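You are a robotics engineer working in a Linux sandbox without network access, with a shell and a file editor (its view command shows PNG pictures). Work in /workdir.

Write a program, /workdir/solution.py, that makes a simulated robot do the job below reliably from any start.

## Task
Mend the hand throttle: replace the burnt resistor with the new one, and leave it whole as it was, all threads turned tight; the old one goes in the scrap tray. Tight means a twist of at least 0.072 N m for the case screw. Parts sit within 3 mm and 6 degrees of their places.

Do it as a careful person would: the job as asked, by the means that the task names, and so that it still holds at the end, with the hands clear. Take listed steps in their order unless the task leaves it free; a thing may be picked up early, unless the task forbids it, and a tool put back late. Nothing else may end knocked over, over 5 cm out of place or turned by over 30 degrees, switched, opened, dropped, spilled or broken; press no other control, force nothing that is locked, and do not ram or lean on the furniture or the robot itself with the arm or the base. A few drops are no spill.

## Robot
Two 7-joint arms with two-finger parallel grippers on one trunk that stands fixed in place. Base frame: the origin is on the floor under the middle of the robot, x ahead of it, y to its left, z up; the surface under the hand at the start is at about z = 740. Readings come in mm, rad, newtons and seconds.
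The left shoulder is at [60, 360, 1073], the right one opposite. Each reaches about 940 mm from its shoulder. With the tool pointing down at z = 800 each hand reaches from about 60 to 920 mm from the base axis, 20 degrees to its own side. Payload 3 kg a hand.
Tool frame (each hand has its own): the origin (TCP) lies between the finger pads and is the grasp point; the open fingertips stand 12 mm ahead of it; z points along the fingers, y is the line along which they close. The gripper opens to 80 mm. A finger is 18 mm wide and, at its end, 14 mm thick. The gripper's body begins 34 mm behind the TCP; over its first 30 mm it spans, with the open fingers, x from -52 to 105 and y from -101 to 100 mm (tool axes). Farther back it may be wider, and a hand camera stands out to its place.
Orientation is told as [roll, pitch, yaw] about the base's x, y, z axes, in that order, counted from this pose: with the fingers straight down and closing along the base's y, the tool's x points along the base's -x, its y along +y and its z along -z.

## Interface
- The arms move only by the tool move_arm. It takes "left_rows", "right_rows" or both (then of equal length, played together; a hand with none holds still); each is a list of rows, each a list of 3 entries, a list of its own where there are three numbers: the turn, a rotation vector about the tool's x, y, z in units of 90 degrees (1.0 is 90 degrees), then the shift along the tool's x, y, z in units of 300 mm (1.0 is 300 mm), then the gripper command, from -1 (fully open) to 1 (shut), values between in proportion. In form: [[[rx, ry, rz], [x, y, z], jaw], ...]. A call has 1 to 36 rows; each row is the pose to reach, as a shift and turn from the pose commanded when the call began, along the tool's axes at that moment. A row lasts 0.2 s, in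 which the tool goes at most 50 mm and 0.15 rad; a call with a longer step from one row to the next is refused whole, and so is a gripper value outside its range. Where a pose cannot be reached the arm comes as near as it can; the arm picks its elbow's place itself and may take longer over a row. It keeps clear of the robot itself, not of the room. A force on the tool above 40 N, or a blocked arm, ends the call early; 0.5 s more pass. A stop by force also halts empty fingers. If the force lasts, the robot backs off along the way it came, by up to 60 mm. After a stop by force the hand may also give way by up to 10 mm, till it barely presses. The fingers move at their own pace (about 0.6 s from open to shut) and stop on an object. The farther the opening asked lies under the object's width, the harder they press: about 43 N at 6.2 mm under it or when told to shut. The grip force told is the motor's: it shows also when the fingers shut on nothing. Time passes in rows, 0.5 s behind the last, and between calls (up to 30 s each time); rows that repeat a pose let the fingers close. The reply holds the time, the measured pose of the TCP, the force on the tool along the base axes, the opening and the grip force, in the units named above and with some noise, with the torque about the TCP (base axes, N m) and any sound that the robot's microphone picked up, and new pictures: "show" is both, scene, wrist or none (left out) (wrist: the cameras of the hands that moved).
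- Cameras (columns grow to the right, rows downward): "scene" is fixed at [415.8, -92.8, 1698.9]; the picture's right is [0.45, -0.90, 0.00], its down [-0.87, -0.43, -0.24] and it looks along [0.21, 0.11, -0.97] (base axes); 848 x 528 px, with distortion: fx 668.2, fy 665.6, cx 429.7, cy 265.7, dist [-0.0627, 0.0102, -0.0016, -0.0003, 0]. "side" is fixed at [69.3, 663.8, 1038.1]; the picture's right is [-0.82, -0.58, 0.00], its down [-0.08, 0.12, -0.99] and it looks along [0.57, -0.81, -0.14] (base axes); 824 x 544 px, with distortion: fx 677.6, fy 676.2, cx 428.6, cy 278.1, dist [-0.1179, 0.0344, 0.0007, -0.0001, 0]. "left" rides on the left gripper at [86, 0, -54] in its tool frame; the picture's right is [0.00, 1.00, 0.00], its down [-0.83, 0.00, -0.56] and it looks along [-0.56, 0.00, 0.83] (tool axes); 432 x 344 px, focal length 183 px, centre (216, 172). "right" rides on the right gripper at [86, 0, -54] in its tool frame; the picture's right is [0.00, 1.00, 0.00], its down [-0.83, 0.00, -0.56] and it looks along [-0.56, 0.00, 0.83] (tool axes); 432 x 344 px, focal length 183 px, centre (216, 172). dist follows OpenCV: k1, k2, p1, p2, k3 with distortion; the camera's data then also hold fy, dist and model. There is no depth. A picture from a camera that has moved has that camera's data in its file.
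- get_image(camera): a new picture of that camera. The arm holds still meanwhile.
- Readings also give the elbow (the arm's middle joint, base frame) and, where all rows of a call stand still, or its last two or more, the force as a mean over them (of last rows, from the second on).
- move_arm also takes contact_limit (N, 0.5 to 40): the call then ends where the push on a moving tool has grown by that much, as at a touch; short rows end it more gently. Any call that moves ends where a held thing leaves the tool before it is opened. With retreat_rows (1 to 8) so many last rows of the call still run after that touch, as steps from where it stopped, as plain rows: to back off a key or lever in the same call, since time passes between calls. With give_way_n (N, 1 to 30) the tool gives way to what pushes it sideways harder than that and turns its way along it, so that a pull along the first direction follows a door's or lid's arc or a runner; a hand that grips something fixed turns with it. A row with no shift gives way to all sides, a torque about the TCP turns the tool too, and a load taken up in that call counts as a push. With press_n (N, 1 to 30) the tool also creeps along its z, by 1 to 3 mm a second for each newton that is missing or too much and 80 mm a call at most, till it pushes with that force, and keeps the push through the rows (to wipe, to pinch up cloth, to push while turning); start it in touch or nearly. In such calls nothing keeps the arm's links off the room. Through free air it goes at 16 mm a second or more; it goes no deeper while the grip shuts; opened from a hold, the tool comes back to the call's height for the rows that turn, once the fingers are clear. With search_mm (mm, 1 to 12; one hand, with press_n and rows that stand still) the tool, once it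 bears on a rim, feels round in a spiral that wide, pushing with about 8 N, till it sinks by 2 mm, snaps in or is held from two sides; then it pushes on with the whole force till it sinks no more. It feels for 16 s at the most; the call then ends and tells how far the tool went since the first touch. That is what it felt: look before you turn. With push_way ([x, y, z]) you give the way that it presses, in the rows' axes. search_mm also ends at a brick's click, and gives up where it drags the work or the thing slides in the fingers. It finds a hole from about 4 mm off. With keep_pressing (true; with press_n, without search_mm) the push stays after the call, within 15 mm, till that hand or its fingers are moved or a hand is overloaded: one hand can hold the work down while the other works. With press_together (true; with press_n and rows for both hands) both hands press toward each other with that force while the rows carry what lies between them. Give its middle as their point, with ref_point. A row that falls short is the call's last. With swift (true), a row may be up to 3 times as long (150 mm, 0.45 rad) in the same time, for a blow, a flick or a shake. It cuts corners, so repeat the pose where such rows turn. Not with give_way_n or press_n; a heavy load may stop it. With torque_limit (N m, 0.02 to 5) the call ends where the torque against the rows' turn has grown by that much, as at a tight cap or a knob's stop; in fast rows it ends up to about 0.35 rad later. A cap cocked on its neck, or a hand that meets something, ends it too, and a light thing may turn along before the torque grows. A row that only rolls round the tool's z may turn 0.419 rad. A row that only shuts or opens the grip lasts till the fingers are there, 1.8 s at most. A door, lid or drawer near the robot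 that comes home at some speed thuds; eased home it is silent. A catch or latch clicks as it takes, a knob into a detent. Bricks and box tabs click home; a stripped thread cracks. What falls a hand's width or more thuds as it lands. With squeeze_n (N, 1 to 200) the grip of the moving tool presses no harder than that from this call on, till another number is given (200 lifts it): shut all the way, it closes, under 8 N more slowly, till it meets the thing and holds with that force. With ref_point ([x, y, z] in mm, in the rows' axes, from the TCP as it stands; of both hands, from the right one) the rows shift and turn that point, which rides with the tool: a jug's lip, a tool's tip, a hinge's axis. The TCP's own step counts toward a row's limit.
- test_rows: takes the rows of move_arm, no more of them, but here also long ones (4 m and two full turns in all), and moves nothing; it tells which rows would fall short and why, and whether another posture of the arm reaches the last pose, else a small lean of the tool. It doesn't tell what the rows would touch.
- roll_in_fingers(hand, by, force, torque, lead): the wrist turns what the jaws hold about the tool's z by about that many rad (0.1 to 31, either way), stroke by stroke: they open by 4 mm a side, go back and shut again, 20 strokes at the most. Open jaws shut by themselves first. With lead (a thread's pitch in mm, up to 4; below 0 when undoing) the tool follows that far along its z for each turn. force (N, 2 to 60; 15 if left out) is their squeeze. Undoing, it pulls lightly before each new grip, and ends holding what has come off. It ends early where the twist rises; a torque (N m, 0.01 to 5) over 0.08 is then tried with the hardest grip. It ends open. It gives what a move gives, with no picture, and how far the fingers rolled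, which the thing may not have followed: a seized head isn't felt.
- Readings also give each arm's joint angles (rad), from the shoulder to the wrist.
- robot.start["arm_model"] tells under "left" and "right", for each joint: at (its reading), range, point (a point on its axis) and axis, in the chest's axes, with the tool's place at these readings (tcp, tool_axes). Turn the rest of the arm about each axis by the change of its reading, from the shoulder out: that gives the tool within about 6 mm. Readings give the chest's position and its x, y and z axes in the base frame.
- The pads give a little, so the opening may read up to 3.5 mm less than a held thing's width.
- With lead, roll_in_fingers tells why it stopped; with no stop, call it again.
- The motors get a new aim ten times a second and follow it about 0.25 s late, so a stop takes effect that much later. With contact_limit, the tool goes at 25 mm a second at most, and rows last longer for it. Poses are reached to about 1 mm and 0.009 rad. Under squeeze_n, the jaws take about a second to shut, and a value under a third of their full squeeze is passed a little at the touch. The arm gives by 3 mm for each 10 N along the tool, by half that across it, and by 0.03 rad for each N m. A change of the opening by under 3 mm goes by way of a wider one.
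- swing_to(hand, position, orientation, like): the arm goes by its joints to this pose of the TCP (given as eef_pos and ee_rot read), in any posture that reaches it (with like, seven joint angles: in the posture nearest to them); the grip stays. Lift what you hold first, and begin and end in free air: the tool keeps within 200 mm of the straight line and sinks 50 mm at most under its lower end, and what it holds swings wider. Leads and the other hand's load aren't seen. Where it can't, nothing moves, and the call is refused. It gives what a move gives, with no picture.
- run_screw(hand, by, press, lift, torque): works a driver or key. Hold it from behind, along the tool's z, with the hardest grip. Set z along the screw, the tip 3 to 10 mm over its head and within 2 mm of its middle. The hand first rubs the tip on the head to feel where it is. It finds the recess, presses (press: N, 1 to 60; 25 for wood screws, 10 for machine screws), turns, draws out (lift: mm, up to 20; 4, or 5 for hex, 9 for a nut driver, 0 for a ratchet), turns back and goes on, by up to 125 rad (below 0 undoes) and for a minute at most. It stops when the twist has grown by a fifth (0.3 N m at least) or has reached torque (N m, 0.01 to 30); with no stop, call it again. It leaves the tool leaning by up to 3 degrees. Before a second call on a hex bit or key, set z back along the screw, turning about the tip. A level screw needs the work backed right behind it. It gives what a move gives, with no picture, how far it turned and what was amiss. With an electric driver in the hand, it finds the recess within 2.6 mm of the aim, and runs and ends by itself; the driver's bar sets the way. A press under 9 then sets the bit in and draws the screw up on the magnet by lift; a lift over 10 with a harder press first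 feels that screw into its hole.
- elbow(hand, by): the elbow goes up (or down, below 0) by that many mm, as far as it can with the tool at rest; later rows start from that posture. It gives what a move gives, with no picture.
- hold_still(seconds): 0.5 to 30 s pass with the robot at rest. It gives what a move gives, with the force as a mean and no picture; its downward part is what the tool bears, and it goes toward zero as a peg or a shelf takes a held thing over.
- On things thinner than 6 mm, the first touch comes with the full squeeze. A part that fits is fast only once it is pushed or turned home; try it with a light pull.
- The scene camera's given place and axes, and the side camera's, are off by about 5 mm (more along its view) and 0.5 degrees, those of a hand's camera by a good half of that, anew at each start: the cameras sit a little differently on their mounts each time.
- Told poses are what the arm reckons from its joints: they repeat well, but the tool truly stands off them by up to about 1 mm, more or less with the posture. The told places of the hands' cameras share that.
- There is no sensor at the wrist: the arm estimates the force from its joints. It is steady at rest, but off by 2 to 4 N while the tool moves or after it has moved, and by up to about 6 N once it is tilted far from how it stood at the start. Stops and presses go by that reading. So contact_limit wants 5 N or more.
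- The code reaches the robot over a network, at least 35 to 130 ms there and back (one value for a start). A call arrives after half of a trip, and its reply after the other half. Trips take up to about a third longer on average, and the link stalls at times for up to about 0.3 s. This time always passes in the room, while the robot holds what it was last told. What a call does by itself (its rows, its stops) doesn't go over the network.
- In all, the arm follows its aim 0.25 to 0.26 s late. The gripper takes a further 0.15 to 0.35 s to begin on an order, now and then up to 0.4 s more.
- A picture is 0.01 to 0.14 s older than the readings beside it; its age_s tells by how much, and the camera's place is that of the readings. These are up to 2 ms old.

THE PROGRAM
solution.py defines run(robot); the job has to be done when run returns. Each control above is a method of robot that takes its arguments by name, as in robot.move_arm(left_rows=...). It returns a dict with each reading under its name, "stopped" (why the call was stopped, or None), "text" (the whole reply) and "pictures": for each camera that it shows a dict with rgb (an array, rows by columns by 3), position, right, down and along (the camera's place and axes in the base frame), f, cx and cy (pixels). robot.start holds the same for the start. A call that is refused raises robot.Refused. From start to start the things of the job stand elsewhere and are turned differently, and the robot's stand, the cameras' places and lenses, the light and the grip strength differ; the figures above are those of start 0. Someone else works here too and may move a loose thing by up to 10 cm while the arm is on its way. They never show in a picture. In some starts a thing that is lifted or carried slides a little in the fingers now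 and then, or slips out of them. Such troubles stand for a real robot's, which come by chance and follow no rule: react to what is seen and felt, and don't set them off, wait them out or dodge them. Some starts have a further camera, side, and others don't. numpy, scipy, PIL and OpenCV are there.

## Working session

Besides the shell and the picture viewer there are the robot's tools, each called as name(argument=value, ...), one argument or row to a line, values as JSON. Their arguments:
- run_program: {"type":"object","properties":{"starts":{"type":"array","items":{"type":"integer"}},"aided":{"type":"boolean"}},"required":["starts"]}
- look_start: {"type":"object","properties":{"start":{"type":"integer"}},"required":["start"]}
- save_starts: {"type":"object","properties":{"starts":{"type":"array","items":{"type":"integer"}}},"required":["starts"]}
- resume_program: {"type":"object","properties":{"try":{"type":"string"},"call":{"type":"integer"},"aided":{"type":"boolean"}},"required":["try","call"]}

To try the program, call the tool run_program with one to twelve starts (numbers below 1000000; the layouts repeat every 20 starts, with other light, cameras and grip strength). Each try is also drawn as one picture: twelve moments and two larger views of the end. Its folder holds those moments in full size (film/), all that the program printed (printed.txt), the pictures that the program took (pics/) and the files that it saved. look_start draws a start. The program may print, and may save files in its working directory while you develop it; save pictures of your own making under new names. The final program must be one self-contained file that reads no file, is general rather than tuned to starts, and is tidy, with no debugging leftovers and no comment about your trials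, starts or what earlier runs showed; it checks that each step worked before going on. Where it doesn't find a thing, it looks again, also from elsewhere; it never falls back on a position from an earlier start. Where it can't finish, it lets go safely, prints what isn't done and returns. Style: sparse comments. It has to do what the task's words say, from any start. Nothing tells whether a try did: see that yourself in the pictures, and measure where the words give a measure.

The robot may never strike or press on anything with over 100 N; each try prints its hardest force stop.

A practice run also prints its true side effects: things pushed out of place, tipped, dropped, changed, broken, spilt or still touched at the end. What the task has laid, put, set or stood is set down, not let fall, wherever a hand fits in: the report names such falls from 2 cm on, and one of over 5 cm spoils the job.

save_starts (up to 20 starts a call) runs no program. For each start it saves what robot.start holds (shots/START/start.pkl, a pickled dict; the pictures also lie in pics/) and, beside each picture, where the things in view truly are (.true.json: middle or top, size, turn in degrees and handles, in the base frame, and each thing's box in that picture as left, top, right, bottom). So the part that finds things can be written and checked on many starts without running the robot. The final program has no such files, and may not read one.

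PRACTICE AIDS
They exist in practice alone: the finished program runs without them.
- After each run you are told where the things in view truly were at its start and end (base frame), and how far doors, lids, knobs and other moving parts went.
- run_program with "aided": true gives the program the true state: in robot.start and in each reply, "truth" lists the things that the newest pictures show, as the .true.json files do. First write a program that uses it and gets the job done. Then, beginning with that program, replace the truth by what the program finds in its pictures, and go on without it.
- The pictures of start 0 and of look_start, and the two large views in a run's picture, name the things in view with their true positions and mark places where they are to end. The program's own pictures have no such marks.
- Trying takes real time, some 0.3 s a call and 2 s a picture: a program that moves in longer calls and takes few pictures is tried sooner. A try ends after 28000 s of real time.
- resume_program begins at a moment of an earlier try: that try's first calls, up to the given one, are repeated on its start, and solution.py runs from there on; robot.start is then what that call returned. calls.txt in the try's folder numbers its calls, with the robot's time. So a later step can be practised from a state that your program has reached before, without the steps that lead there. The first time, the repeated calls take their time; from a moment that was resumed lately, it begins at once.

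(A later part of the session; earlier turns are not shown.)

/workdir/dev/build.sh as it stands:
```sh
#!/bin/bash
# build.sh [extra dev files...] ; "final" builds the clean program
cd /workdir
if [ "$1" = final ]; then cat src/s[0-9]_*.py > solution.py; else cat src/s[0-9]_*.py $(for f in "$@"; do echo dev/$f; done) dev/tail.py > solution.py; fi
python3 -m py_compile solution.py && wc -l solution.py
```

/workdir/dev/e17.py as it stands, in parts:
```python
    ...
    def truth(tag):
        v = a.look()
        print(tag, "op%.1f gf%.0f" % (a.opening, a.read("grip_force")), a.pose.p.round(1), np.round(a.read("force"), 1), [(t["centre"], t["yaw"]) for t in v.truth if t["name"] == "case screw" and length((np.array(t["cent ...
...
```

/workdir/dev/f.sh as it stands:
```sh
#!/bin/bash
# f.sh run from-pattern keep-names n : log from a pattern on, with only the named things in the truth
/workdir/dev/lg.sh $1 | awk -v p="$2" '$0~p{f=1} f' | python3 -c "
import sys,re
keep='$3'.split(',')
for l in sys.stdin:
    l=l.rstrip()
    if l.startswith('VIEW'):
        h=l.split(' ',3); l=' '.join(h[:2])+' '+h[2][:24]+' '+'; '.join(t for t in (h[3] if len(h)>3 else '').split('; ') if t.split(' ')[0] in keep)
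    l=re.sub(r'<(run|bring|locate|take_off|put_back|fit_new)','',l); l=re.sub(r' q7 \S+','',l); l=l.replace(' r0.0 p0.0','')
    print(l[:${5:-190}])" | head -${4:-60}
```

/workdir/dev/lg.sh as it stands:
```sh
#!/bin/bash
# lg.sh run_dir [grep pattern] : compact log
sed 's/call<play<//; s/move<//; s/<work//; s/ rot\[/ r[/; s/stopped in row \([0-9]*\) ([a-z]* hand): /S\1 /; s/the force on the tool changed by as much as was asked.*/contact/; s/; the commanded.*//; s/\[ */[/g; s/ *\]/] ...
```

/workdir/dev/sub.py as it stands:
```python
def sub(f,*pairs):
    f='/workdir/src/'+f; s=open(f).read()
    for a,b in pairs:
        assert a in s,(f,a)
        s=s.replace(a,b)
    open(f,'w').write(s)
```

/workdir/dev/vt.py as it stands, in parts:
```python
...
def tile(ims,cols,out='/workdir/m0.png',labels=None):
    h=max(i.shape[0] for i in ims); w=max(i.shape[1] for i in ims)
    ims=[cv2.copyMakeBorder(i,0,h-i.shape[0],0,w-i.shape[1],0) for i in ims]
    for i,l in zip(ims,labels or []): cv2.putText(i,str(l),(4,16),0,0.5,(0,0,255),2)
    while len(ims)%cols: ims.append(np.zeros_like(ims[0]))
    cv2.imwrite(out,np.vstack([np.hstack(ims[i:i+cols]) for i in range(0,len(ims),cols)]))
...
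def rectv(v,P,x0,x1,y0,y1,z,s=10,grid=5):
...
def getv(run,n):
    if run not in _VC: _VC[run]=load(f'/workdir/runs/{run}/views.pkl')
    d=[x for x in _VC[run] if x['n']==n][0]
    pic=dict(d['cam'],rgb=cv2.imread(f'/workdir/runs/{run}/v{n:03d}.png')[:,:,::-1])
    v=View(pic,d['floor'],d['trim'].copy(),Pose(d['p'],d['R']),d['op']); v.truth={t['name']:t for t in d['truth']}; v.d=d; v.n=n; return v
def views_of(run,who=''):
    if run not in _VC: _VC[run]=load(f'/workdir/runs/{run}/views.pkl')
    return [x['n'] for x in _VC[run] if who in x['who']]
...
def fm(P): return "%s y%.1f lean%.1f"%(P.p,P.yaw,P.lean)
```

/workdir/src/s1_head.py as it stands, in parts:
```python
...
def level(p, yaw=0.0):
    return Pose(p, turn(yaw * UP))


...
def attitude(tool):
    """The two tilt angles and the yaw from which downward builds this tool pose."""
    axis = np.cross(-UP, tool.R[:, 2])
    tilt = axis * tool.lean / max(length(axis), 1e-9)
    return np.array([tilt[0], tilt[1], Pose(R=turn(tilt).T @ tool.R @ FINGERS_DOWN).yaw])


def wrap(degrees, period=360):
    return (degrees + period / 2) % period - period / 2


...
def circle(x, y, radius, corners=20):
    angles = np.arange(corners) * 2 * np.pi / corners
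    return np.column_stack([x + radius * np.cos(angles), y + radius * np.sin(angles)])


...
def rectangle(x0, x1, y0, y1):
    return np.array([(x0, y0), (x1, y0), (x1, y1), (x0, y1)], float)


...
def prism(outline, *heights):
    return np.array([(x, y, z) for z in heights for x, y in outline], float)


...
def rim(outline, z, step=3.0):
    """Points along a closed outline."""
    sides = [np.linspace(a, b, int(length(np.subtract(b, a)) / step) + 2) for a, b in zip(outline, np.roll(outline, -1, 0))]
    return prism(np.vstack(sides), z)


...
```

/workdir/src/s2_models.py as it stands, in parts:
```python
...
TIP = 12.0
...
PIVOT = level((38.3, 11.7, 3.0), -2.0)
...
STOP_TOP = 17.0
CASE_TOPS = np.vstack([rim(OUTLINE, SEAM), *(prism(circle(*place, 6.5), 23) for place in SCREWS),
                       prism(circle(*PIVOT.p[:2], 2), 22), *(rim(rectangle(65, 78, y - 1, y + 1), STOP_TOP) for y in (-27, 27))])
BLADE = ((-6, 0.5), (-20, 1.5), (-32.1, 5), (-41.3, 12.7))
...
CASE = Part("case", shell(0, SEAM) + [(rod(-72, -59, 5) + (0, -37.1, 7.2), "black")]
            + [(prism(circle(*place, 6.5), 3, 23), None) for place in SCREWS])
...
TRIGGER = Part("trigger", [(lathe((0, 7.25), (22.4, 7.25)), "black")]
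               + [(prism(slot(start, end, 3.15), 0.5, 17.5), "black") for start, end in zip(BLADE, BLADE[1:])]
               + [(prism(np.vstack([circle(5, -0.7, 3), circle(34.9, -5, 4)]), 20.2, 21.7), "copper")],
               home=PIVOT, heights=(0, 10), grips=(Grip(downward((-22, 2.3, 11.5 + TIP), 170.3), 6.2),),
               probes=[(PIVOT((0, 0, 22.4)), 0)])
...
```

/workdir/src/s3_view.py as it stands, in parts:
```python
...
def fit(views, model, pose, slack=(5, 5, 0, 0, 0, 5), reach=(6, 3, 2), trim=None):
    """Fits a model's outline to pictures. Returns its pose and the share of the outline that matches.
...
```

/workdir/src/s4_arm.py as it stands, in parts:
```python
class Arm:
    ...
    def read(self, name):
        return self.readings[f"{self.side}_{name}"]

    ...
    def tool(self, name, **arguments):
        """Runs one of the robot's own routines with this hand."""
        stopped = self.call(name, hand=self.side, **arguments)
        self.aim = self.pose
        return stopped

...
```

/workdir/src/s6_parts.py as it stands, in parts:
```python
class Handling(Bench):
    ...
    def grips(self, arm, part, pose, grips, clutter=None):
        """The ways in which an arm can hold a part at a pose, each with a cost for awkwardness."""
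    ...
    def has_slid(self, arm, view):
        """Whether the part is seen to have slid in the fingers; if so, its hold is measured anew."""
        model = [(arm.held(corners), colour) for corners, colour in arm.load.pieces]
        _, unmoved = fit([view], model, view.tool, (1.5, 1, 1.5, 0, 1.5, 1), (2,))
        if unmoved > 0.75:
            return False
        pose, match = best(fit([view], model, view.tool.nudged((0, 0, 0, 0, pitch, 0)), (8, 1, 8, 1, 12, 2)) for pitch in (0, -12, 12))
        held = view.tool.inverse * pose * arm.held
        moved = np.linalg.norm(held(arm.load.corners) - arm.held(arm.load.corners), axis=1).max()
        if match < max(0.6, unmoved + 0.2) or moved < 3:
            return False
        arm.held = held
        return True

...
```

```bash
cd /workdir; for s in "12 152" "13 147" "13 246" "14 145"; do set -- $s; echo "== $1"; dev/f.sh 021_start$1 "^#$2 " trigger 19 170 2>/dev/null | grep -v "SPOT" | grep -v "= feel"; done; cat dev/vt.py
```

```text
== 12
#152 323.4 l go<pick p[604.8 89.9 54.9] r[-0.3 0. 168.6] F[0. 0.3 -2.1] op6.3 gf34 q3 0.47
 = pick trigger t=323 #152
#153 325.1 l go<travel p[486.6 -11.7 55.3] r[-0.3 0.1 168.7] F[0.3 0.8 -1.] op6.3 gf35 q3 0.51
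VIEW 154 carry<set_down<tak trigger [506, -10, 789] y-87 t3
 FIT has_slid<set_down [] [154] [486.67 -11.61 55.3] r-179.7 p-0.4 y-10.75 m0.42 delta [0.05 -0.11 -0.2] r-0.0 p0.2 y-0.57
 FIT best<has_slid [] [154] [486.77 -12.32 55.59] r-179.8 p-0.9 y-8.89 m0.94 delta [0.29 0.57 -0.49] r-0.0 p0.8 y-2.43
 FIT best<has_slid [] [154] [486.76 -12.36 55.63] r-179.7 p-0.8 y-8.85 m0.93 delta [0.17 0.61 -0.59] r-0.5 p12.7 y-2.53
 FIT best<has_slid [] [154] [485.45 -11.47 54.13] r-179.6 p-7.6 y-10.53 m0.60 delta [-1.35 0. 0.7] r0.2 p-4.5 y-0.83
 = has_slid False t=325 #154
#155 328.1 l feel<lower p[486.4 -12. 31.9] r[-0.3 0. 168.7] F[1.2 0.7 -0.4] op6.3 gf36 q3 0.47
VIEW 156 lower<set_down<tak trigger [506, -11, 766] y-87 t3
 FIT has_slid<lower [] [156] [486.12 -11.22 31.65] r-179.7 p-0.1 y-10.86 m0.44 delta [-0.43 -0.7 0.06] r-0.0 p0.1 y-0.46
 FIT best<has_slid [] [156] [486.75 -11.96 32.37] r-179.6 p-0.9 y-9.12 m0.89 delta [0.33 -0.11 -0.67] r0.1 p0.9 y-2.20
 FIT best<has_slid [] [156] [486.17 -11.75 30.33] r-179.4 p3.6 y-9.48 m0.57 delta [0.02 -0.19 1.4] r-0.1 p8.3 y-1.84
 FIT best<has_slid [] [156] [485.22 -11.71 30.57] r-179.7 p-3.0 y-9.17 m0.83 delta [-1.42 -0.05 0.85] r0.5 p-9.0 y-2.19
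 = has_slid True t=328 #156
 = lower False t=328 #156
 TROUBLE set_down the trigger did not go all the way down
== 13
#147 316.7 l go<pick p[606.4 43.9 55.1] r[-0.1 0. 167.7] F[0.4 0.5 -1.3] op6.2 gf28 q3 0.81
 = pick trigger t=317 #147
#148 318.2 l go<travel p[518. 72.2 54.8] r[-0.1 0.1 167.7] F[0.3 0.2 -2.4] op6.2 gf28 q3 0.85
VIEW 149 carry<set_down<tak trigger [538, 72, 789] y-88 t3
 FIT has_slid<set_down [] [149] [518.02 73.37 54.39] r-179.9 p-0.5 y-11.96 m0.38 delta [-0.23 -1.15 -0.] r-0.0 p0.4 y-0.34
 FIT best<has_slid [] [149] [519.05 72.41 55.55] r179.8 p-0.8 y-9.48 m0.91 delta [0.99 -0.43 -1.16] r-0.3 p0.7 y-2.82
 FIT best<has_slid [] [149] [519.77 72.09 56.6] r180.0 p0.2 y-9.21 m0.69 delta [1.26 -0.28 -2.53] r-0.8 p11.7 y-3.15
 FIT best<has_slid [] [149] [517.33 72.74 53.52] r179.6 p-3.0 y-9.55 m0.81 delta [-0.93 -0.38 0.69] r0.0 p-9.1 y-2.78
 = has_slid True t=318 #149
#150 319.6 l go<travel p[517. 72.3 53.3] r[-0.1 -0.8 164.8] F[-1.7 0.7 0.1] op6.2 gf28 q3 0.86
VIEW 151 carry<set_down<tak trigger [537, 71, 787] y-91 t2
#152 322.6 l feel<lower p[517.2 71.2 31.] r[-0.1 -0.8 164.8] F[0.4 1.2 0.9] op6.2 gf28 q3 0.81
VIEW 153 lower<set_down<tak trigger [537, 70, 765] y-91 t2
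 FIT has_slid<lower [] [153] [516.79 71.42 30.93] r-179.9 p0.9 y-15.16 m0.89 delta [-0.46 -0.11 -0.34] r0.0 p-0.1 y-0.06
 = has_slid False t=323 #153
#154 324.8 l feel<lower p[517.5 71.5 24.] r[-0.1 -0.8 164.8] F[-0.1 1.5 -0.4] op6.2 gf28 q3 0.79 ["S5 contact
#155 325.6 l lower<set_down p[517.6 71.6 24.] r[-0.1 -0.8 164.8] F[-0.2 1.8 -0.5] op6.2 gf28 q3 0.79
== 13
#246 473.0 l go<pick p[517.8 72.9 54.6] r[0.1 0. 167.5] F[-1.3 0.7 -1.3] op6.2 gf28 q3 0.56
 = pick trigger t=473 #246
#247 474.4 l go<travel p[606.5 43.4 54.7] r[0.1 -0.3 169.1] F[-0.4 0.5 -0.6] op6.2 gf28 q3 0.53
VIEW 248 carry<set_down<put trigger [627, 44, 788] y-86 t1
 FIT has_slid<set_down [] [248] [606.8 44.67 54.47] r179.9 p0.1 y-10.37 m0.39 delta [0.06 -1.3 -0.18] r-0.0 p0.1 y-0.55
 FIT best<has_slid [] [248] [607.82 43.68 54.98] r-179.9 p0.1 y-8.08 m0.95 delta [1.24 -0.52 -0.7] r0.2 p0.2 y-2.84
 FIT best<has_slid [] [248] [607.75 43.65 54.91] r-179.8 p0.1 y-8.04 m0.95 delta [1.02 -0.48 -0.86] r-0.3 p12.2 y-2.95
 FIT best<has_slid [] [248] [607.38 43.99 54.77] r179.9 p-1.1 y-8.62 m0.74 delta [0.83 -0.74 -0.32] r0.5 p-10.6 y-2.33
 = has_slid True t=474 #248
#249 475.7 l go<travel p[605.1 42.7 53.6] r[0.1 -0.2 166.2] F[-0.5 1.2 -0.9] op6.2 gf28 q3 0.54
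VIEW 250 carry<set_down<put trigger [625, 42, 787] y-89 t1
#251 477.1 l feel<lower p[605.4 43.4 48.] r[0.1 -0.2 166.2] F[0.6 1. 0.6] op6.2 gf28 q3 0.53
VIEW 252 lower<set_down<put trigger [625, 43, 781] y-89 t1
 FIT has_slid<lower [] [252] [604.92 43.4 47.53] r179.9 p0.3 y-13.76 m0.95 delta [-0.47 0.11 0.06] r0.0 p-0.2 y-0.03
 = has_slid False t=477 #252
#253 478.9 l feel<lower p[606. 43.4 38.7] r[0. -0.2 166.2] F[-0.2 -0.4 0.5] op6.2 gf28 q3 0.52
VIEW 254 lower<set_down<put trigger [626, 43, 772] y-89 t1
== 14
#145 311.4 l go<pick p[706.6 41.2 53.6] r[-0.1 0.1 168.6] F[-0.8 0. 0.4] op6.1 gf38 q3 0.67
 = pick trigger t=311 #145
#146 312.8 l go<travel p[618.5 69.4 54.1] r[0. 0.1 168.5] F[-0.5 -0.5 -0.6] op6.1 gf38 q3 0.69
VIEW 147 carry<set_down<tak trigger [638, 71, 788] y-88 t2
 FIT has_slid<set_down [] [147] [618.41 70.72 54.87] r180.0 p-0.5 y-11.14 m0.35 delta [-0.35 -1.27 -0.27] r-0.0 p0.4 y-0.36
 FIT best<has_slid [] [147] [618.93 69.95 55.63] r180.0 p-1.0 y-9.24 m0.93 delta [0.32 -0.62 -1.03] r-0.0 p0.9 y-2.25
 FIT best<has_slid [] [147] [620. 69.56 57.14] r-179.8 p0.4 y-8.94 m0.70 delta [0.88 -0.46 -2.78] r-0.4 p11.5 y-2.60
 FIT best<has_slid [] [147] [618.29 70.14 54.82] r179.7 p-1.8 y-9.31 m0.83 delta [-0.3 -0.69 -0.29] r0.2 p-10.3 y-2.21
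 = has_slid True t=313 #147
#148 314.1 l go<travel p[618.6 68.5 53.6] r[0.1 -1. 166.5] F[-0.4 0. -0.6] op6.1 gf38 q3 0.70
VIEW 149 carry<set_down<tak trigger [638, 69, 788] y-90 t1
#150 317.1 l feel<lower p[618.3 68.6 30.1] r[0.1 -1. 166.5] F[-1.5 0.9 0.2] op6.1 gf38 q3 0.67
VIEW 151 lower<set_down<tak trigger [638, 69, 764] y-90 t1
 FIT has_slid<lower [] [151] [618.31 68.56 30.45] r179.9 p1.3 y-13.52 m0.93 delta [0.02 0.04 0.15] r-0.0 p-0.3 y0.02
 = has_slid False t=317 #151
#152 319.1 l feel<lower p[618.3 68.2 23.6] r[0.1 -1.1 166.5] F[-1.1 0.5 0.5] op6.1 gf38 q3 0.66 ["S5 contact
#153 320.3 l feel<lower p[618.4 68.2 23.6] r[0.1 -1.1 166.5] F[-1.2 0.6 -0.2] op6.1 gf38 q3 0.66 ["S2 contact
import pickle, sys, glob, os
ns={}
for f in sorted(glob.glob('/workdir/src/s[0-9]_*.py')):
    exec(compile(open(f).read(), f, 'exec'), globals())
np.set_printoptions(precision=2, suppress=True, linewidth=160)
def load(f): return pickle.load(open(f,'rb'))
def oldview(f, trim):
    d=load('/workdir/runs/'+f+'.pkl'); v=View(d['pic'],0,trim,Pose(d['p'],d['R']),float(d['op'])); v.d=d; v.tool=Pose(d['p'],d['R']); return v
def draw(v, items=(), sc=2, box=None, layer=None):
    im=np.ascontiguousarray(v.picture['rgb'][:,:,::-1]) if layer is None else cv2.cvtColor((v.colour(layer)*255).astype(np.uint8),cv2.COLOR_GRAY2BGR)
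    im=cv2.resize(im,None,fx=sc,fy=sc,interpolation=cv2.INTER_CUBIC)
    cs,_=cv2.findContours(cv2.resize((v.clear>0.5).astype(np.uint8),None,fx=sc,fy=sc,interpolation=0),cv2.RETR_LIST,cv2.CHAIN_APPROX_NONE); cv2.drawContours(im,cs,-1,(255,128,0),1)
    allp=[]
    for model,pose in items:
        for pts,px,n,c in silhouette(v,model,pose):
            o,w=find_edges(v,px,n,c,2); allp.append(px)
            for a,b,k in zip(px,px+o[:,None]*n,w):
                cv2.circle(im,tuple(((a+.5)*sc-.5).round().astype(int)),1 if sc>2 else 0,(255,0,255),-1)
                if k>.3: cv2.circle(im,tuple(((b+.5)*sc-.5).round().astype(int)),0,(0,255,255),-1)
    if box=='auto' and allp:
        c=(np.vstack(allp).min(0)+np.vstack(allp).max(0))/2*sc; c=np.clip(c,200,np.array(im.shape[1::-1])-200).astype(int)
        im=im[c[1]-200:c[1]+200,c[0]-200:c[0]+200]
    return np.ascontiguousarray(im)
def tile(ims,cols,out='/workdir/m0.png',labels=None):
    h=max(i.shape[0] for i in ims); w=max(i.shape[1] for i in ims)
    ims=[cv2.copyMakeBorder(i,0,h-i.shape[0],0,w-i.shape[1],0) for i in ims]
    for i,l in zip(ims,labels or []): cv2.putText(i,str(l),(4,16),0,0.5,(0,0,255),2)
    while len(ims)%cols: ims.append(np.zeros_like(ims[0]))
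    cv2.imwrite(out,np.vstack([np.hstack(ims[i:i+cols]) for i in range(0,len(ims),cols)]))
def hull_dist(px_corners, q):
    h=px_corners[cv2.convexHull(px_corners.astype(np.float32),returnPoints=False)[:,0]]
    e=np.roll(h,-1,0)-h; n=e[:,::-1]*(1,-1)/(np.linalg.norm(e,axis=1)[:,None]+1e-9); n*=np.sign(np.sum(n*(h-h.mean(0))))
    return (q@n.T-np.sum(h*n,1)).max(1)
def refine(build, x0, sig, iters=(4,3,2,2)):
    """build(x)-> list of (view, model, pose, trim)"""
    x0=np.array(x0,float); x=x0.copy(); sig=np.array(sig,float)
    for r in iters:
        E=[]
        for j,(v,model,pose,trim) in enumerate(build(x)):
            if trim is not None: v.trim=trim
            for k in range(len(model)):
                mk=[(c,col if i==k else None) for i,(c,col) in enumerate(model)]
                for pts,px,n,c in silhouette(v,mk,pose):
                    o,w=find_edges(v,px,n,c,r); E.append((j,k,px+o[:,None]*n,w))
        def f(x):
            B=build(x)
            return np.concatenate([np.arcsinh(2*hull_dist(B[j][0].project(B[j][2](B[j][1][k][0]),B[j][3]),q))*w for j,k,q,w in E]+[(x-x0)/sig])
        s=least_squares(f,x,loss='soft_l1',max_nfev=15,diff_step=None); x=s.x
    print('cost',s.cost/len(s.fun))
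    return x
def rectv(v,P,x0,x1,y0,y1,z,s=10,grid=5):
    X,Y=np.meshgrid(np.arange(x0,x1,1/s),np.arange(y0,y1,1/s),indexing='ij')
    uv=v.project(P(np.stack([X,Y,np.full_like(X,z)],-1))).astype(np.float32)
    im=cv2.remap(np.ascontiguousarray(v.picture['rgb'][:,:,::-1]),uv[...,0],uv[...,1],cv2.INTER_CUBIC)
    if grid:
        for x in range(int(np.ceil(x0/grid))*grid,int(x1),grid):
            cv2.putText(im,str(x),(0,int((x-x0)*s)+4),0,0.35,(0,255,255),1)
            for y in range(int(np.ceil(y0/grid))*grid,int(y1),grid): cv2.circle(im,(int(round((y-y0)*s)),int(round((x-x0)*s))),1,(255,0,255),-1)
        for y in range(int(np.ceil(y0/grid))*grid,int(y1),grid): cv2.putText(im,str(y),(int((y-y0)*s)-8,10),0,0.35,(0,255,255),1)
    return im
_VC={}
def getv(run,n):
    if run not in _VC: _VC[run]=load(f'/workdir/runs/{run}/views.pkl')
    d=[x for x in _VC[run] if x['n']==n][0]
    pic=dict(d['cam'],rgb=cv2.imread(f'/workdir/runs/{run}/v{n:03d}.png')[:,:,::-1])
    v=View(pic,d['floor'],d['trim'].copy(),Pose(d['p'],d['R']),d['op']); v.truth={t['name']:t for t in d['truth']}; v.d=d; v.n=n; return v
def views_of(run,who=''):
    if run not in _VC: _VC[run]=load(f'/workdir/runs/{run}/views.pkl')
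    return [x['n'] for x in _VC[run] if who in x['who']]
def crop(v,items,half=45,sc=5,layer=None):
    im=draw(v,items,sc,None,layer); model,pose=items[0]
    c=v.project(pose(np.vstack([p for p,_ in model]))); c=((c.min(0)+c.max(0))/2*sc).astype(int); h=half*sc
    im=cv2.copyMakeBorder(im,h,h,h,h,0); c=c.clip(0,np.array(im.shape[1::-1])-2*h); return im[c[1]:c[1]+2*h,c[0]:c[0]+2*h].copy()
def fm(P): return "%s y%.1f lean%.1f"%(P.p,P.yaw,P.lean)
```

```bash
cd /workdir; for r in runs/021_* runs/019_*; do python3 - $r <<'E'
import sys,re
L=open(sys.argv[1]+'/log.txt').read().split('\n')
out=[];load=None
for i,l in enumerate(L):
    m=re.match(r'  = pick (\w+)',l)
    if m: load=m[1][:4]; out.append('|'+load)
    m=re.match(r'  FIT has_slid<\w+ \[\] \[(\d+)\].* m(\S+) delta \[(.*?)\] r\S+ p(\S+) y(\S+)',l)
    if m: out.append(m[2][1:] if m[2][0]=='0' else '1')
print(sys.argv[1][5:],' '.join(out))
E
done
```

```text
021_start0 |cove .93 |trig .95 .89 |burn |new .98 |trig .88 .75 .70 |cove .75 .93 |cove .79
021_start1 |cove .95 |trig .42 .43 |burn |new .98 |trig .46 .47 .49 |cove .69
021_start10 |cove |cove |cove .84 .70
021_start11 |cove .93 |trig .74 .69 |burn |new 1 |trig .93 .91 .84 |cove .72
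021_start12 |cove .85 |trig .42 .44 .92 |burn |new .98 |new 1 |trig .45 .50 .52 |cove .68
021_start13 |cove .87 |trig .38 .89 |burn |new 1 |trig .39 .95 .89 |cove .70
021_start14 |cove .89 |trig .35 .93 |burn 1 |burn |new .98 |trig .63 .38 .38 |cove .71
021_start15 |cove .81 |trig .91 .93 |burn 1 |burn |new 1 |new .98 |trig .87 .91 .73 |cove .61
021_start16 |cove .90 |trig .83 .63 |burn 1 |burn |new 1 |trig .48 .44 .34 |cove .72
021_start18 |cove
021_start7 |cove .81 |trig .84 .84 |burn |new .56 1 |new .95 |trig .92 .95 .86 |cove .74
021_start8 |cove .95 |trig .92 .92 |burn 1 |burn |new .93 |new 1 |trig .44 .45 .42 |cove .74
019_start0 |cove .92 |trig .91 .81 |burn
019_start1 |cove .94 |trig .47 .47 |burn
019_start17 |cove .97 |trig .72 .87 |burn 1 |burn
019_start19 |cove .98 |trig .87 .68 |burn
019_start2 |cove .91 |trig .38 .92 |burn
019_start3 |cove .92 |trig .76 .60 |burn .91 |burn
019_start4 |cove .85 |trig .34 .94 |burn
019_start5 |cove .91 |trig .89 .81 |burn
019_start6 |cove .86 |trig .37 .94 |burn
019_start7 |cove .83 |trig .88 .85 |burn
019_start8 |cove .95 |trig .62 .55 |burn .97 |burn
019_start9 |cove .90 |trig .69 .67 |burn
```

```bash
cd /workdir; cat > dev/t24.py <<'E'
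exec(open('/workdir/dev/vt.py').read())
import re,glob
for run in sorted(glob.glob('/workdir/runs/021_*')):
    run=run.split('/')[-1]
    L=open(f'/workdir/runs/{run}/log.txt').read().split('\n'); load_=None; out=[]
    for l in L:
        m=re.match(r'  = pick (\w+)',l)
        if m: load_=m[1]
        m=re.match(r'  FIT has_slid<set_down \[\] \[(\d+)\]',l)
        if m and load_=='trigger':
            v=getv(run,int(m[1])); T=v.truth.get('wiper trigger')
            best_=None
            g=TRIGGER.grips[0].tool
            g=g if abs(wrap(attitude(v.tool)[2]-170))<90 else g*level((0,0,0),180)
            held=g.inverse
            model=[(held(c),col) for c,col in TRIGGER.pieces]
            P,mm=fit([v],model,v.tool,(1.5,1,2,0,2,6),(3,2,2))
            H=v.tool.inverse*P*held
            out.append("hub d%s yaw%.1f m%.2f truthyaw %.0f"%((H.p-held.p).round(1),wrap((v.tool*H).yaw-(v.tool*held).yaw),mm,wrap(T['yaw']+90-(v.tool*held).yaw)))
    print(run[4:],' | '.join(out))
E
python3 dev/t24.py
```

```text
start0 hub d[ 0.1 -0.2 -0.8] yaw1.2 m0.95 truthyaw 3 | hub d[ 0.7 -0.3 -0.4] yaw1.8 m0.91 truthyaw 3
start1 hub d[ 0.3 -0.2 -0.4] yaw2.8 m0.94 truthyaw 4 | hub d[ 0.4 -0.6 -0.5] yaw2.5 m0.92 truthyaw 4
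start10 
start11 hub d[-0.  -0.5 -0.9] yaw1.4 m0.86 truthyaw 3 | hub d[ 0.3 -0.2 -0.6] yaw1.5 m0.93 truthyaw 4
start12 hub d[ 0.5 -0.3 -0.4] yaw2.5 m0.94 truthyaw 5 | hub d[ 0.4 -0.7 -0.9] yaw2.6 m0.94 truthyaw 4 | hub d[ 0.8 -0.7 -0.5] yaw2.0 m0.94 truthyaw 4
start13 hub d[ 1.  -1.5 -0.9] yaw3.1 m0.94 truthyaw 5 | hub d[ 1.  -1.6 -0.4] yaw3.0 m0.95 truthyaw 5
start14 hub d[ 0.5 -1.5 -1. ] yaw2.4 m0.93 truthyaw 4 | hub d[ 0.1 -0.6 -0.5] yaw1.5 m0.93 truthyaw 3
start15 hub d[-0.1 -0.2 -0. ] yaw0.9 m0.96 truthyaw 3 | hub d[ 0.9 -0.5 -0.2] yaw1.5 m0.93 truthyaw 3
start16 hub d[ 0.6 -0.2 -0.5] yaw1.9 m0.95 truthyaw 4 | hub d[ 0.8 -0.9 -0.3] yaw2.3 m0.92 truthyaw 4
start18 
start7 hub d[ 0.7 -0.1 -0.9] yaw1.3 m0.92 truthyaw 3 | hub d[ 0.1  0.3 -0.6] yaw0.3 m0.93 truthyaw 2
start8 hub d[ 0.2  0.  -1. ] yaw1.2 m0.92 truthyaw 4 | hub d[ 1.  -0.7 -0.5] yaw2.2 m0.86 truthyaw 4
```

```bash
cd /workdir; python3 - <<'E'
exec(open('/workdir/dev/sub.py').read())
sub('s2_models.py',("11.5 + TIP), 170.3)","11.5 + TIP), 168.6)"))
sub('s6_parts.py',("(8, 1, 8, 1, 12, 2)) for pitch","(3, 1, 8, 1, 12, 3)) for pitch"))
E
dev/f.sh 021_start1 '^VIEW 18[4-9]' burnt,case 34 190 2>/dev/null | grep -v "SPOT\|FIT" | grep -v "= feel"; echo; dev/f.sh 021_start8 '^#187 ' burnt,tray 22 190 2>/dev/null | grep -v "= feel"
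```

```text
#187 367.1 l go<pick p[760.8 73.5 45.1] r[13.1 0. -90.6] F[-0.1 0.5 -1.4] op11.9 gf22 q3 0.21
 = pick burnt resistor t=367 #187
#188 369.1 l go<travel p[590. -26. 44.2] r[0. 0.2 -90.2] F[0.9 0.2 -0.7] op11.9 gf22 q3 0.33
VIEW 189 carry<set_down<scr burnt [590, -24, 783] y-90 t10; tray [680, -210, 757] y-90
 FIT has_slid<set_down [] [189] [590.35 -25.96 45.23] r-180.0 p-0.0 y89.79 m1.00 delta [0.04 0.35 -1.04] r-0.0 p-0.2 y0.03
 = has_slid False t=369 #189
#190 371.9 l feel<lower p[590.9 -26.1 21.9] r[0. 0.1 -90.2] F[0.4 0.9 1.5] op11.9 gf22 q3 0.31
#191 373.7 l feel<lower p[591.3 -25.8 14.3] r[0. 0.1 -90.2] F[0.1 1.4 1.1] op11.9 gf22 q3 0.30 ["S5 contact
#192 374.5 l lower<set_down p[591.3 -25.9 14.4] r[0. 0.1 -90.2] F[0.1 1.4 1.3] op11.9 gf22 q3 0.30
 = lower True t=374 #192
#193 375.9 l grip<let_go<release p[591.3 -25.9 14.3] r[0. 0.1 -90.7] F[0.6 0.1 1.1] op19.8 gf0 q3 0.30
#194 377.1 l go<let_go p[590.9 -26. 39.3] r[0. 0.1 -90.7] F[0.5 0.4 0.1] op19.8 gf0 q3 0.32
 = set_down t=377 #194
#195 381.8 l go<travel p[421. 389.5 250.1] r[0.1 0.1 0.1] F[-0.6 0.7 0.1] op19.8 gf0 q3 0.11
#196 385.9 r go<travel p[594. -9.7 69.5] r[-0.1 0. 79.5] F[0.7 0.2 0.6] op79.9 gf0 q3 0.14
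VIEW 197 look_at<measure<b burnt [589, -23, 753] y-91 t6; tray [680, -210, 757] y-90
#198 388.9 r go<travel p[606.3 -26.2 69.4] r[0. 0.1 -10.9] F[-0.8 0.2 0.6] op79.9 gf0 q3 -0.17
VIEW 199 look_at<measure<b burnt [589, -23, 753] y-91 t6; tray [680, -210, 757] y-90
 FIT explain<measure ['burnt resistor'] [197, 199] [589.06 -23.53 8.08] r-0.0 p1.2 y88.89 m0.90 delta [-0.41 2.25 1.65] r-0.0 p1.4 y-0.93
 FIT explain<measure ['burnt resistor'] [197, 199] [589.81 -23.9 6.4] y90.26 m0.74 delta [-0.36 -0.76 0.] y1.37
```

```bash
cd /workdir; dev/f.sh 021_start8 '^VIEW 199' burnt,tray 12 190 2>/dev/null | grep -v "= feel"|tail -9; echo;  dev/f.sh 021_start1 'set_down t=34' burnt 70 190 2>/dev/null | grep -v "SPOT\|FIT" | grep -v "= feel" | grep -A22 "measure burnt" | head -34
```

```text
 = measure burnt resistor [589.06 -23.53 8.08] r-0.0 p1.2 y88.89 m0.90 t=389 #199
 SPOT see_tray<arrived scrap tray []
 FIT best<see_tray ['scrap tray'] [197, 199] [683.07 -217.55 0.] y90.67 m0.40 delta [-6.66 -3.84 0.] y0.81
 = see_tray False t=389 #199
 = choose_grip burnt resistor [589. -26.33 17.14] [-1. 0. 89.] w12 t=389 #199
#200 391.0 r go<travel p[729.2 -73.3 200.4] r[0. 0. -0.3] F[-1.6 -0.8 -0.4] op79.9 gf0 q3 -0.18
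VIEW 201 look_at<overview<free_pl burnt [589, -23, 753] y-91 t6; tray [680, -210, 757] y-90
#202 393.6 r go<travel p[732.9 23. 150.1] r[0.1 0.2 59.6] F[0.6 -0.3 0.4] op79.9 gf0 q3 0.03
VIEW 203 look_at<free_place burnt [589, -23, 753] y-91 t6; tray [680, -210, 757] y-90
```

```bash
cd /workdir; grep -n "TROUBLE pinch" runs/021_start1/log.txt; n=$(grep -n "TROUBLE pinch" runs/021_start1/log.txt | head -1 | cut -d: -f1); sed -n "$((n-16)),$((n+32))p" runs/021_start1/log.txt | grep -v "FIT\|SPOT\|= feel" | sed 's/call<play<move<//; s/new .*burnt/burnt/' | cut -c1-190
```

```text
319:  TROUBLE pinch the fingers did not close on what they should
VIEW 179 look_at<measure<locate<bring burnt [662, 27, 760] y-89 t2; case [600, 21, 757] y-90 t0; tray [608, -213, 757] y-20 t0; screwdriver [608, 321, 794] y58 t87
  = measure burnt resistor [660.44  26.11  13.6 ] r0.0 p0.0 y90.54 m0.82 t=366 #179
  = choose_grip burnt resistor [658.25  40.08  22.37] [  0. -13.  91.] w12 t=366 #179
#180 368.1 r go<travel p[629.6 -74.5 200.2] rot[-0.1 -0.4  0.6] F[-0.4  2.2  0. ] op79.5 gf0 q3 0.07 q7 0.48 
VIEW 181 look_at<overview<free_place<bring burnt [662, 27, 760] y-89 t2; case [600, 21, 757] y-90 t0; tray [608, -213, 757] y-20 t0; screwdriver [608, 321, 794] y58 t87
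#182 370.8 r go<travel p[631.9  -2.9 150.2] rot[-0.3  0.  60.7] F[-0.8  1.3  0. ] op79.5 gf0 q3 0.23 q7 -0.39 
VIEW 183 look_at<free_place<bring<scrap_burnt burnt [662, 27, 760] y-89 t2; case [600, 21, 757] y-90 t0; tray [608, -213, 757] y-20 t0; screwdriver [608, 321, 794] y58 t87
  = free_place burnt resistor [618.94 -74.72   6.4 ] r0.0 p0.0 y90.66 t=371 #183
#184 373.1 r go<travel p[651.9  40.2  52.3] rot[-12.9   0.3  90.7] F[-0.4  1.9  0.2] op19.7 gf0 q3 0.18 q7 -0.63 
#185 373.9 r go<pinch p[654.5  40.4  37.1] rot[-12.9   0.2  90.7] F[-0.7  1.9  1.4] op19.7 gf0 q3 0.17 q7 -0.63 
#186 376.0 r feel<pinch p[658.3  40.6  25.1] rot[-12.8   0.3  90.7] F[-1.   1.2 -0.6] op19.7 gf0 q3 0.16 q7 -0.63 ["stopped in row 7 (right hand): the force on the tool changed by as much as
#187 377.6 r feel<pinch p[657.8  39.3  22.5] rot[-13.3   0.1  90.7] F[-0.7  0.2  1.1] op20.3 gf2 q3 0.16 q7 -0.62 
#188 378.6 r call<play<grip<pinch<pick p[657.8  39.3  22.5] rot[-13.3   0.1  90.7] F[-0.2  0.9  0.5] op19.4 gf21 q3 0.16 q7 -0.62 
  TROUBLE pinch the fingers did not close on what they should
  TROUBLE pick the fingers did not close on what they should
#189 379.7 r call<play<grip<let_go<release p[657.8  39.3  22.5] rot[-13.3   0.1  90.7] F[-0.5  1.4  0.4] op26.4 gf0 q3 0.16 q7 -0.62 
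#190 380.9 r go<let_go p[652.5  39.6  46.5] rot[-13.3   0.1  90.7] F[-0.3  1.8  0.5] op26.4 gf0 q3 0.17 q7 -0.62 
  = recover  t=381 #190
#191 384.3 r go<travel p[629.4  17.2  85.1] rot[ 0.3 -0.1 -9.3] F[-1.1  1.   1.5] op79.5 gf0 q3 -0.01 q7 0.74 
VIEW 192 look_at<see_case<find_case<measure burnt [662, 27, 760] y-89 t0; case [600, 21, 757] y-89 t0; tray [608, -213, 757] y-20 t0; screwdriver [608, 321, 794] y58 t87
  = see_case case True t=384 #192
#193 387.6 r go<travel p[663.1  40.6  70.8] rot[ 0.3  0.  81.4] F[-0.6  1.3  1. ] op79.5 gf0 q3 0.28 q7 -0.69 
VIEW 194 look_at<measure<locate<bring burnt [662, 27, 760] y-89 t0; case [600, 21, 757] y-89 t0; tray [608, -213, 757] y-20 t0; screwdriver [608, 321, 794] y58 t87
#195 390.7 r go<travel p[674.4  23.9  69.8] rot[ 0.3  0.  -8.7] F[-0.8  1.3 -0.5] op79.5 gf0 q3 -0.01 q7 0.70 
VIEW 196 look_at<measure<locate<bring burnt [662, 27, 760] y-89 t0; case [600, 21, 757] y-89 t0; tray [608, -213, 757] y-20 t0; screwdriver [608, 321, 794] y58 t87
  = measure burnt resistor [659.6   26.26  13.6 ] r0.0 p0.0 y91.00 m0.81 t=391 #196
  = choose_grip burnt resistor [657.64  23.22  22.37] [  0. -13.  91.] w12 t=391 #196
#197 392.7 r go<travel p[629.1 -74.7 199.9] rot[0.3 0.1 1.5] F[-0.8  2.   0.9] op79.5 gf0 q3 0.00 q7 0.43 
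VIEW 198 look_at<overview<free_place<bring burnt [662, 27, 760] y-89 t0; case [600, 21, 757] y-89 t0; tray [608, -213, 757] y-20 t0; screwdriver [608, 321, 794] y58 t87
#199 395.4 r go<travel p[630.9  -2.4 149.2] rot[ 0.1  0.2 61.3] F[-0.1  0.4  0.4] op79.5 gf0 q3 0.18 q7 -0.43 
VIEW 200 look_at<free_place<bring<scrap_burnt burnt [662, 27, 760] y-89 t0; case [600, 21, 757] y-89 t0; tray [608, -213, 757] y-20 t0; screwdriver [608, 321, 794] y58 t87
  = free_place burnt resistor [608.12 -85.35   6.4 ] r0.0 p0.0 y91.29 t=395 #200
#201 397.7 r go<travel p[650.7  23.8  51.7] rot[-12.9   0.2  91.1] F[-0.1  1.1  2.2] op18.8 gf0 q3 0.13 q7 -0.68 
#202 398.7 r go<pinch p[654.4  22.7  36.7] rot[-12.9   0.2  91.1] F[ 0.3  1.1 -0.5] op18.8 gf0 q3 0.12 q7 -0.68 
#203 400.6 r feel<pinch p[657.6  22.9  22.8] rot[-12.9   0.2  91. ] F[-0.5  1.5  1.9] op18.8 gf0 q3 0.11 q7 -0.68 
#204 401.8 r call<play<grip<pinch<pick p[657.8  22.8  22.6] rot[-12.9   0.2  91.5] F[0.5 0.6 1.9] op11.6 gf24 q3 0.12 q7 -0.69 
  = pinch  t=402 #204
#205 403.2 r go<pick p[657.5  23.1  45.8] rot[-12.8   0.2  91.5] F[ 0.   1.4 -0.4] op11.6 gf23 q3 0.13 q7 -0.70 
  = pick burnt resistor  t=403 #205
#206 405.6 r go<travel p[ 605.8 -217.    46. ] rot[-0.2  0.  91.4] F[-0.2  1.7 -0.2] op11.6 gf24 q3 0.24 q7 -1.15 
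VIEW 207 carry<deliver<bring<scrap_burnt burnt [607, -214, 783] y-89 t20; tray [608, -213, 757] y-20 t0; case [599, 21, 757] y-89 t0; screwdriver [608, 321, 794] y57 t87
```

```bash
cd /workdir; for r in runs/021_* runs/019_*; do python3 - $r <<'E'
import sys,re,numpy as np
L=open(sys.argv[1]+'/log.txt').read().split('\n')
out=[]
for i,l in enumerate(L):
    m=re.match(r'  = measure burnt resistor \[(.*?)\]',l)
    if m: p=np.array(m[1].split(),float)
    m=re.match(r'  = choose_grip burnt resistor \[(.*?)\] \[(.*?)\] w(\d+)',l)
    if m:
        g=np.array(m[1].split(),float); side=[x for x in L[i:] if 'grip<pinch' in x][0]
        out.append(f"z{p[2]:.0f} d{(g-p)[:2].round()} [{' '.join(m[2].split())}] w{m[3]} {side.split()[2]} {re.search(r'op[0-9.]+',side)[0]}")
print(sys.argv[1][5:],' | '.join(out))
E
done; python3 - <<'E'
exec(open('/workdir/dev/vt.py').read())
vs=[getv('021_start1',n) for n in views_of('021_start1','see_case') if 205<n<235]
v=vs[0]; print([x.n for x in vs])
P,m=fit([v],CASE.pieces,level((590,21,0),0),reach=(8,4,2)); print(fm(P),m)
tile([rectv(v,P,20,100,-50,50,12,8,10)],1)
E
```

```text
021_start0 z14 d[-2. -3.] [0. -13. 91.] w12 r op11.5
021_start1 z14 d[-2. 14.] [0. -13. 91.] w12 r op19.4 | z14 d[-2. -3.] [0. -13. 91.] w12 r op11.6
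021_start10 
021_start11 z14 d[-2. -3.] [0. -13. 91.] w12 r op11.5
021_start12 z14 d[-2. -3.] [0. -13. 91.] w12 r op11.6
021_start13 z14 d[-2. -3.] [0. -13. 91.] w12 r op11.7
021_start14 z14 d[-2. -3.] [0. -13. -90.] w12 l op11.6 | z6 d[ 0. -3.] [0. -0. 90.] w12 r op11.6
021_start15 z14 d[-2. -3.] [-0. -13. -90.] w12 l op11.8 | z6 d[ 2. -2.] [0. -0. 124.] w12 r op11.7
021_start16 z14 d[-2. -3.] [0. -13. -90.] w12 l op11.6 | z6 d[ 0. -3.] [0. -0. 90.] w12 r op11.6
021_start18 
021_start7 z14 d[-2. -3.] [-0. -13. 90.] w12 r op11.6
021_start8 z14 d[-2. -3.] [-0. -13. -90.] w12 l op11.9 | z8 d[-0. -3.] [-1. 0. 89.] w12 r op11.6
019_start0 z14 d[-2. -3.] [0. -13. 90.] w12 r op11.3 | z6 d[ 3. -1.] [0. -0. 164.] w12 r op6.3
019_start1 z14 d[-2. -3.] [0. -13. 90.] w12 r op11.9
019_start17 z14 d[-2. -3.] [-0. -13. -90.] w12 l op11.4 | z6 d[ 0. -3.] [0. -0. 90.] w12 r op11.7
019_start19 z14 d[-2. -3.] [0. -13. 91.] w12 r op11.6 | z6 d[14.  0.] [0. -0. 0.] w12 r op0.0 | z6 d[-14.  -0.] [0. -0. 0.] w12 r op0.0 | z6 d[-4. -0.] [0. -8. 0.] w12 r op0.0 | z6 d[0. 0.] [0. -0. 91.] w49 r op0.0 | z6 d[15.  0.] [-0. 8. 1.] w12 r op0.0 | z6 d[-14.  -0.] [0. -0. 0.] w12 r op0.0 | z6 d[14.  0.] [0. -0. 1.] w12 r op0.0
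019_start2 z14 d[-2. -3.] [0. -13. 90.] w12 r op11.4
019_start3 z14 d[-2. -3.] [-0. -13. -90.] w12 l op11.5 | z6 d[ 0. -3.] [0. -0. 90.] w12 r op11.7
019_start4 z14 d[-2. -3.] [0. -13. 90.] w12 r op11.6
019_start5 z14 d[-2. -3.] [-0. -13. 90.] w12 r op11.3 | z6 d[ 3. -1.] [0. -0. 163.] w12 r op6.6
019_start6 z14 d[-2. -3.] [-0. -13. 90.] w12 r op11.8
019_start7 z19 d[ 0. 14.] [0. -0. 89.] w12 r op0.0 | z14 d[-2. -3.] [-0. -13. 90.] w12 r op11.6
019_start8 z14 d[-2. -3.] [0. -13. -90.] w12 l op11.9 | z6 d[-0. -3.] [0. -0. 90.] w12 r op11.9
019_start9 z14 d[-2. -3.] [-0. -13. 89.] w12 r op11.8 | z6 d[ 3. -1.] [0. -0. 160.] w12 r op6.6
[221]
[589.09  24.2    0.  ] y1.4 lean0.0 0.6837209302325581
```

View /workdir/m0.png

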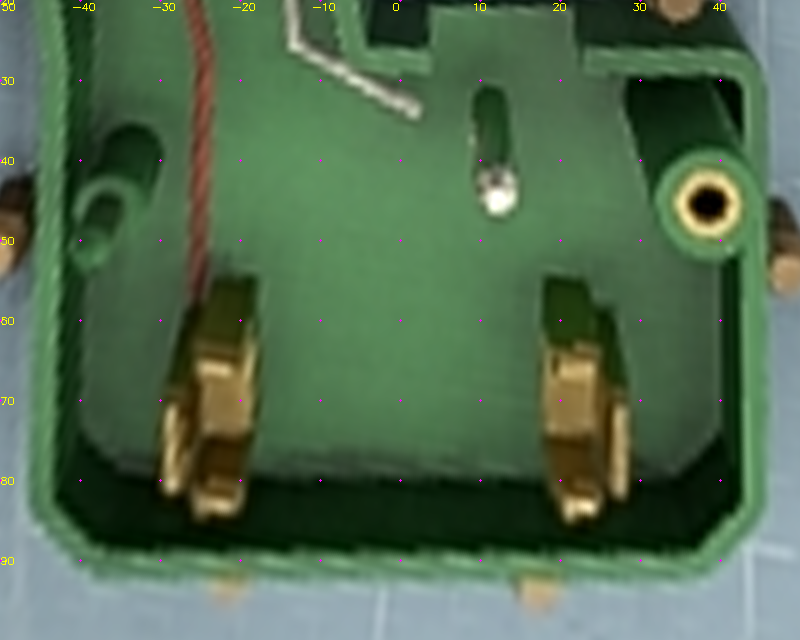

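```bash
cd /workdir; python3 - <<'E'
exec(open('/workdir/dev/sub.py').read())
sub('s2_models.py',('''                       prism(circle(*PIVOT.p[:2], 2), 22), *(rim(rectangle(65, 78, y - 1, y + 1), STOP_TOP) for y in (-27, 27))])''',
'''                       prism(circle(*PIVOT.p[:2], 2), 22), *(rim(rectangle(65, 78, y - 1, y + 1), STOP_TOP) for y in (-27, 27)),
                       *(rim(rectangle(62, 81, y - 2.5, y + 2.5), 15) for y in (-21.5, 21.5))])'''))
E
dev/f.sh 021_start12 'scrap_burnt t=' new 44 170 2>/dev/null | grep -v "= feel" | grep -v "^#" | head -30; echo; dev/f.sh 021_start15 '^VIEW 21[89]' burnt,tray 22 190 2>/dev/null | grep -v "= feel"| grep -v "^#"
```

```text
 = scrap_burnt t=404 #204
VIEW 206 look_at<overview<guesses new [628, 198, 753] y151 t2
 SPOT guesses new resistor [([873.0, 166.0], 30, 0.68), ([661.0, -85.0], 90, 0.58)]
VIEW 209 look_at<see_case<find_ca new [628, 198, 753] y151 t2
 FIT see_case<find_case ['case'] [209] [588.27 75.74 0.] y0.33 m0.57 delta [-0.56 -0.01 0.] y-0.39
 = see_case case True t=416 #209
VIEW 211 look_at<measure<b new [628, 198, 753] y151 t2
VIEW 213 look_at<measure<b new [628, 198, 753] y151 t2
 FIT explain<measure ['new resistor'] [211, 213] [663.75 -85.37 3.44] r0.1 p-14.0 y89.33 m0.25 delta [-0.64 -2.55 -2.96] r0.1 p-14.0 y-0.67
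 FIT explain<measure ['new resistor'] [211, 213] [663.79 -86.29 6.4] y89.92 m0.21 delta [-0.91 -0.05 0.] y0.59
 SPOT measure new resistor [([787.0, 50.0], 45, 0.63), ([757.0, 40.0], 90, 0.54)]
 SPOT measure new resistor [([778.0, 47.0], 45, 0.62), ([747.0, 38.0], 90, 0.55)]
 SPOT measure new resistor [([775.0, 49.0], 38, 0.59), ([757.0, 58.0], 0, 0.51)]
 FIT explain<measure ['new resistor'] [211, 213] [787.2 50.27 6.4] y45.00 m0.00 delta [0. 0. 0.] y0.00
 FIT explain<measure ['new resistor'] [211, 213] [787.2 50.27 6.4] y45.00 m0.00 delta [0. 0. 0.] y0.00
 FIT explain<measure ['new resistor'] [211, 213] [759.08 43.47 3.74] r-0.1 p-2.9 y93.62 m0.53 delta [3.7 -1.88 -2.66] r-0.1 p-2.9 y3.62
 FIT explain<measure ['new resistor'] [211, 213] [755.64 43.39 6.4] y89.98 m0.55 delta [0.14 3.45 0.] y-3.64
 FIT explain<measure ['new resistor'] [211, 213] [778.2 47.27 13.4] y45.00 m0.00 delta [0. 0. 0.] y0.00
 FIT explain<measure ['new resistor'] [211, 213] [772.71 47.33 6.4] y43.88 m0.11 delta [-3.84 3.93 0.] y-1.12
 FIT explain<measure ['new resistor'] [211, 213] [746.99 41.01 12.91] r-0.1 p-3.4 y94.17 m0.55 delta [2.75 -0.28 -0.49] r-0.1 p-3.4 y4.17
 FIT explain<measure ['new resistor'] [211, 213] [755.58 42.39 6.4] y90.02 m0.55 delta [0.75 -8.67 0.] y-4.15
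 FIT explain<measure ['new resistor'] [211, 213] [775.2 48.77 21.4] y37.50 m0.00 delta [0. 0. 0.] y0.00
 FIT explain<measure ['new resistor'] [211, 213] [773.96 49.97 6.4] y37.39 m0.12 delta [-0.26 1.71 0.] y-0.11
 FIT explain<measure ['new resistor'] [211, 213] [756.1 56.97 20.45] r-0.1 p7.9 y-1.08 m0.12 delta [-1.11 -0.8 -0.95] r-0.1 p7.9 y-1.08
 FIT explain<measure ['new resistor'] [211, 213] [756.1 56.97 6.4] y-1.08 m0.00 delta [0. 0. 0.] y0.00
VIEW 215 look_at<measure<b new [628, 198, 753] y151 t2
VIEW 217 look_at<measure<b new [628, 198, 753] y151 t2
 FIT explain<measure ['new resistor'] [215, 217] [759.41 44.14 1.38] r0.0 p-0.8 y89.83 m0.42 delta [0.75 -3.78 -5.02] r0.0 p-0.8 y-0.15
 FIT explain<measure ['new resistor'] [215, 217] [759.84 47.33 6.4] y90.04 m0.19 delta [3.19 -0.41 0.] y0.21
 SPOT measure new resistor [([850.0, 150.0], 22, 0.71), ([811.0, -84.0], 135, 0.7)]
```

```bash
cd /workdir; dev/build.sh; cat dev/t17.py | head -30; python3 dev/t17.py 2>&1 | tail
```

```text
1419 solution.py
exec(open('/workdir/dev/vt.py').read())
import types,time
st=load('/workdir/shots/0/start.pkl')
class R:
    start=st; Refused=Exception
j=Job(R()); run='018_start0'
j.case=level((541.2,75.6,0),0)
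def show(g): print('  grip',j.case.inverse(g.tool.p),attitude(g.tool).round(),g.width)
for part,ns,guess,arm in [(COVER,(89,91),j.case,j.left),(TRIGGER,(119,121),j.case*PIVOT,j.left),(TRIGGER,(145,147),level((491,116,0),-2),j.left),(BURNT,(157,159),j.case*SEAT,j.right),(BURNT,(183,185),level((597,-165,10),90),j.right),(NEW,(193,195),level((652,-21,6.5),52),j.left),(NEW,(216,218),j.case*SEAT,j.left),(TRAY,(152,154),level((595,-167,0),143),j.right)]:
    t=time.time(); j.views=[getv(run,n) for n in ns]; P,m=j.explain(j.views,part,guess); print(part.name,fm(P),round(m,2),part.lies_on_board(P),part.home and j.at_home(part,P))
    if part.grips: show(j.choose_grip(arm,part,P,[]))
    print('  %.2fs'%(time.time()-t))
trim=np.array([0.4,-0.85,-2.3,-0.2,-0.12,-0.08])
def ov(f):
    d=load('/workdir/runs/'+f+'.pkl'); T=Pose(d['p'],d['R']).raised(-746); return View(d['pic'],746,trim,T,float(d['op']))
a7,a8,b2=ov('002_start0/a7'),ov('002_start0/a8'),ov('003_start0/b2')
g=spot(a8,DRIVER,j.case((0,280,0)),180,count=2); print([(fm(p),s) for p,s in g])
h=DRIVER_GRIP.tool.p; model=[(c-h,k) for c,k in DRIVER.pieces]
P,m=fit([a7,a8],model,level(g[0][0].p+h),(20,20,0,4,4,0),(12,6,3,3)); D=P*Pose(-h); print(fm(P),m,fm(D))
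j.left.held=Pose((0,0,74.5),FINGERS_DOWN); j.find_tip(j.left,b2); print(j.left.held.p, j.left.held.R[:,2])
H,m=fit([b2],BLOCK_HOLE,level((557,368,0)),(8,8,0,0,0,0),(8,4,2)); print(fm(H),m)
tile([crop(a8,[(model,P)],50,4),crop(a7,[(model,P)],50,4),crop(b2,[(DRIVER_TIP,b2.tool*j.left.held),(BLOCK_HOLE,H)],33,6)],3)
  0.13s
new resistor [612.7  75.6  13.6] y90.0 lean0.0 0.98 False True
  grip [69.48 -3.   22.37] [  0. -13. -90.] 11.8
  0.18s
scrap tray [ 595.24 -167.49    0.  ] y144.0 lean0.0 1.03 True None
  0.08s
[('[554.7 369.1   0. ] y0.0 lean0.0', 0.6413537859916687)]
[557.95 368.39  74.  ] y0.0 lean0.4 0.51 [558.04 367.85   0.  ] y0.0 lean0.4
[-3.96 -5.05 74.5 ] [ 0.05  0.07 -1.  ]
[559.68 364.92   0.  ] y0.0 lean0.0 1.0
```

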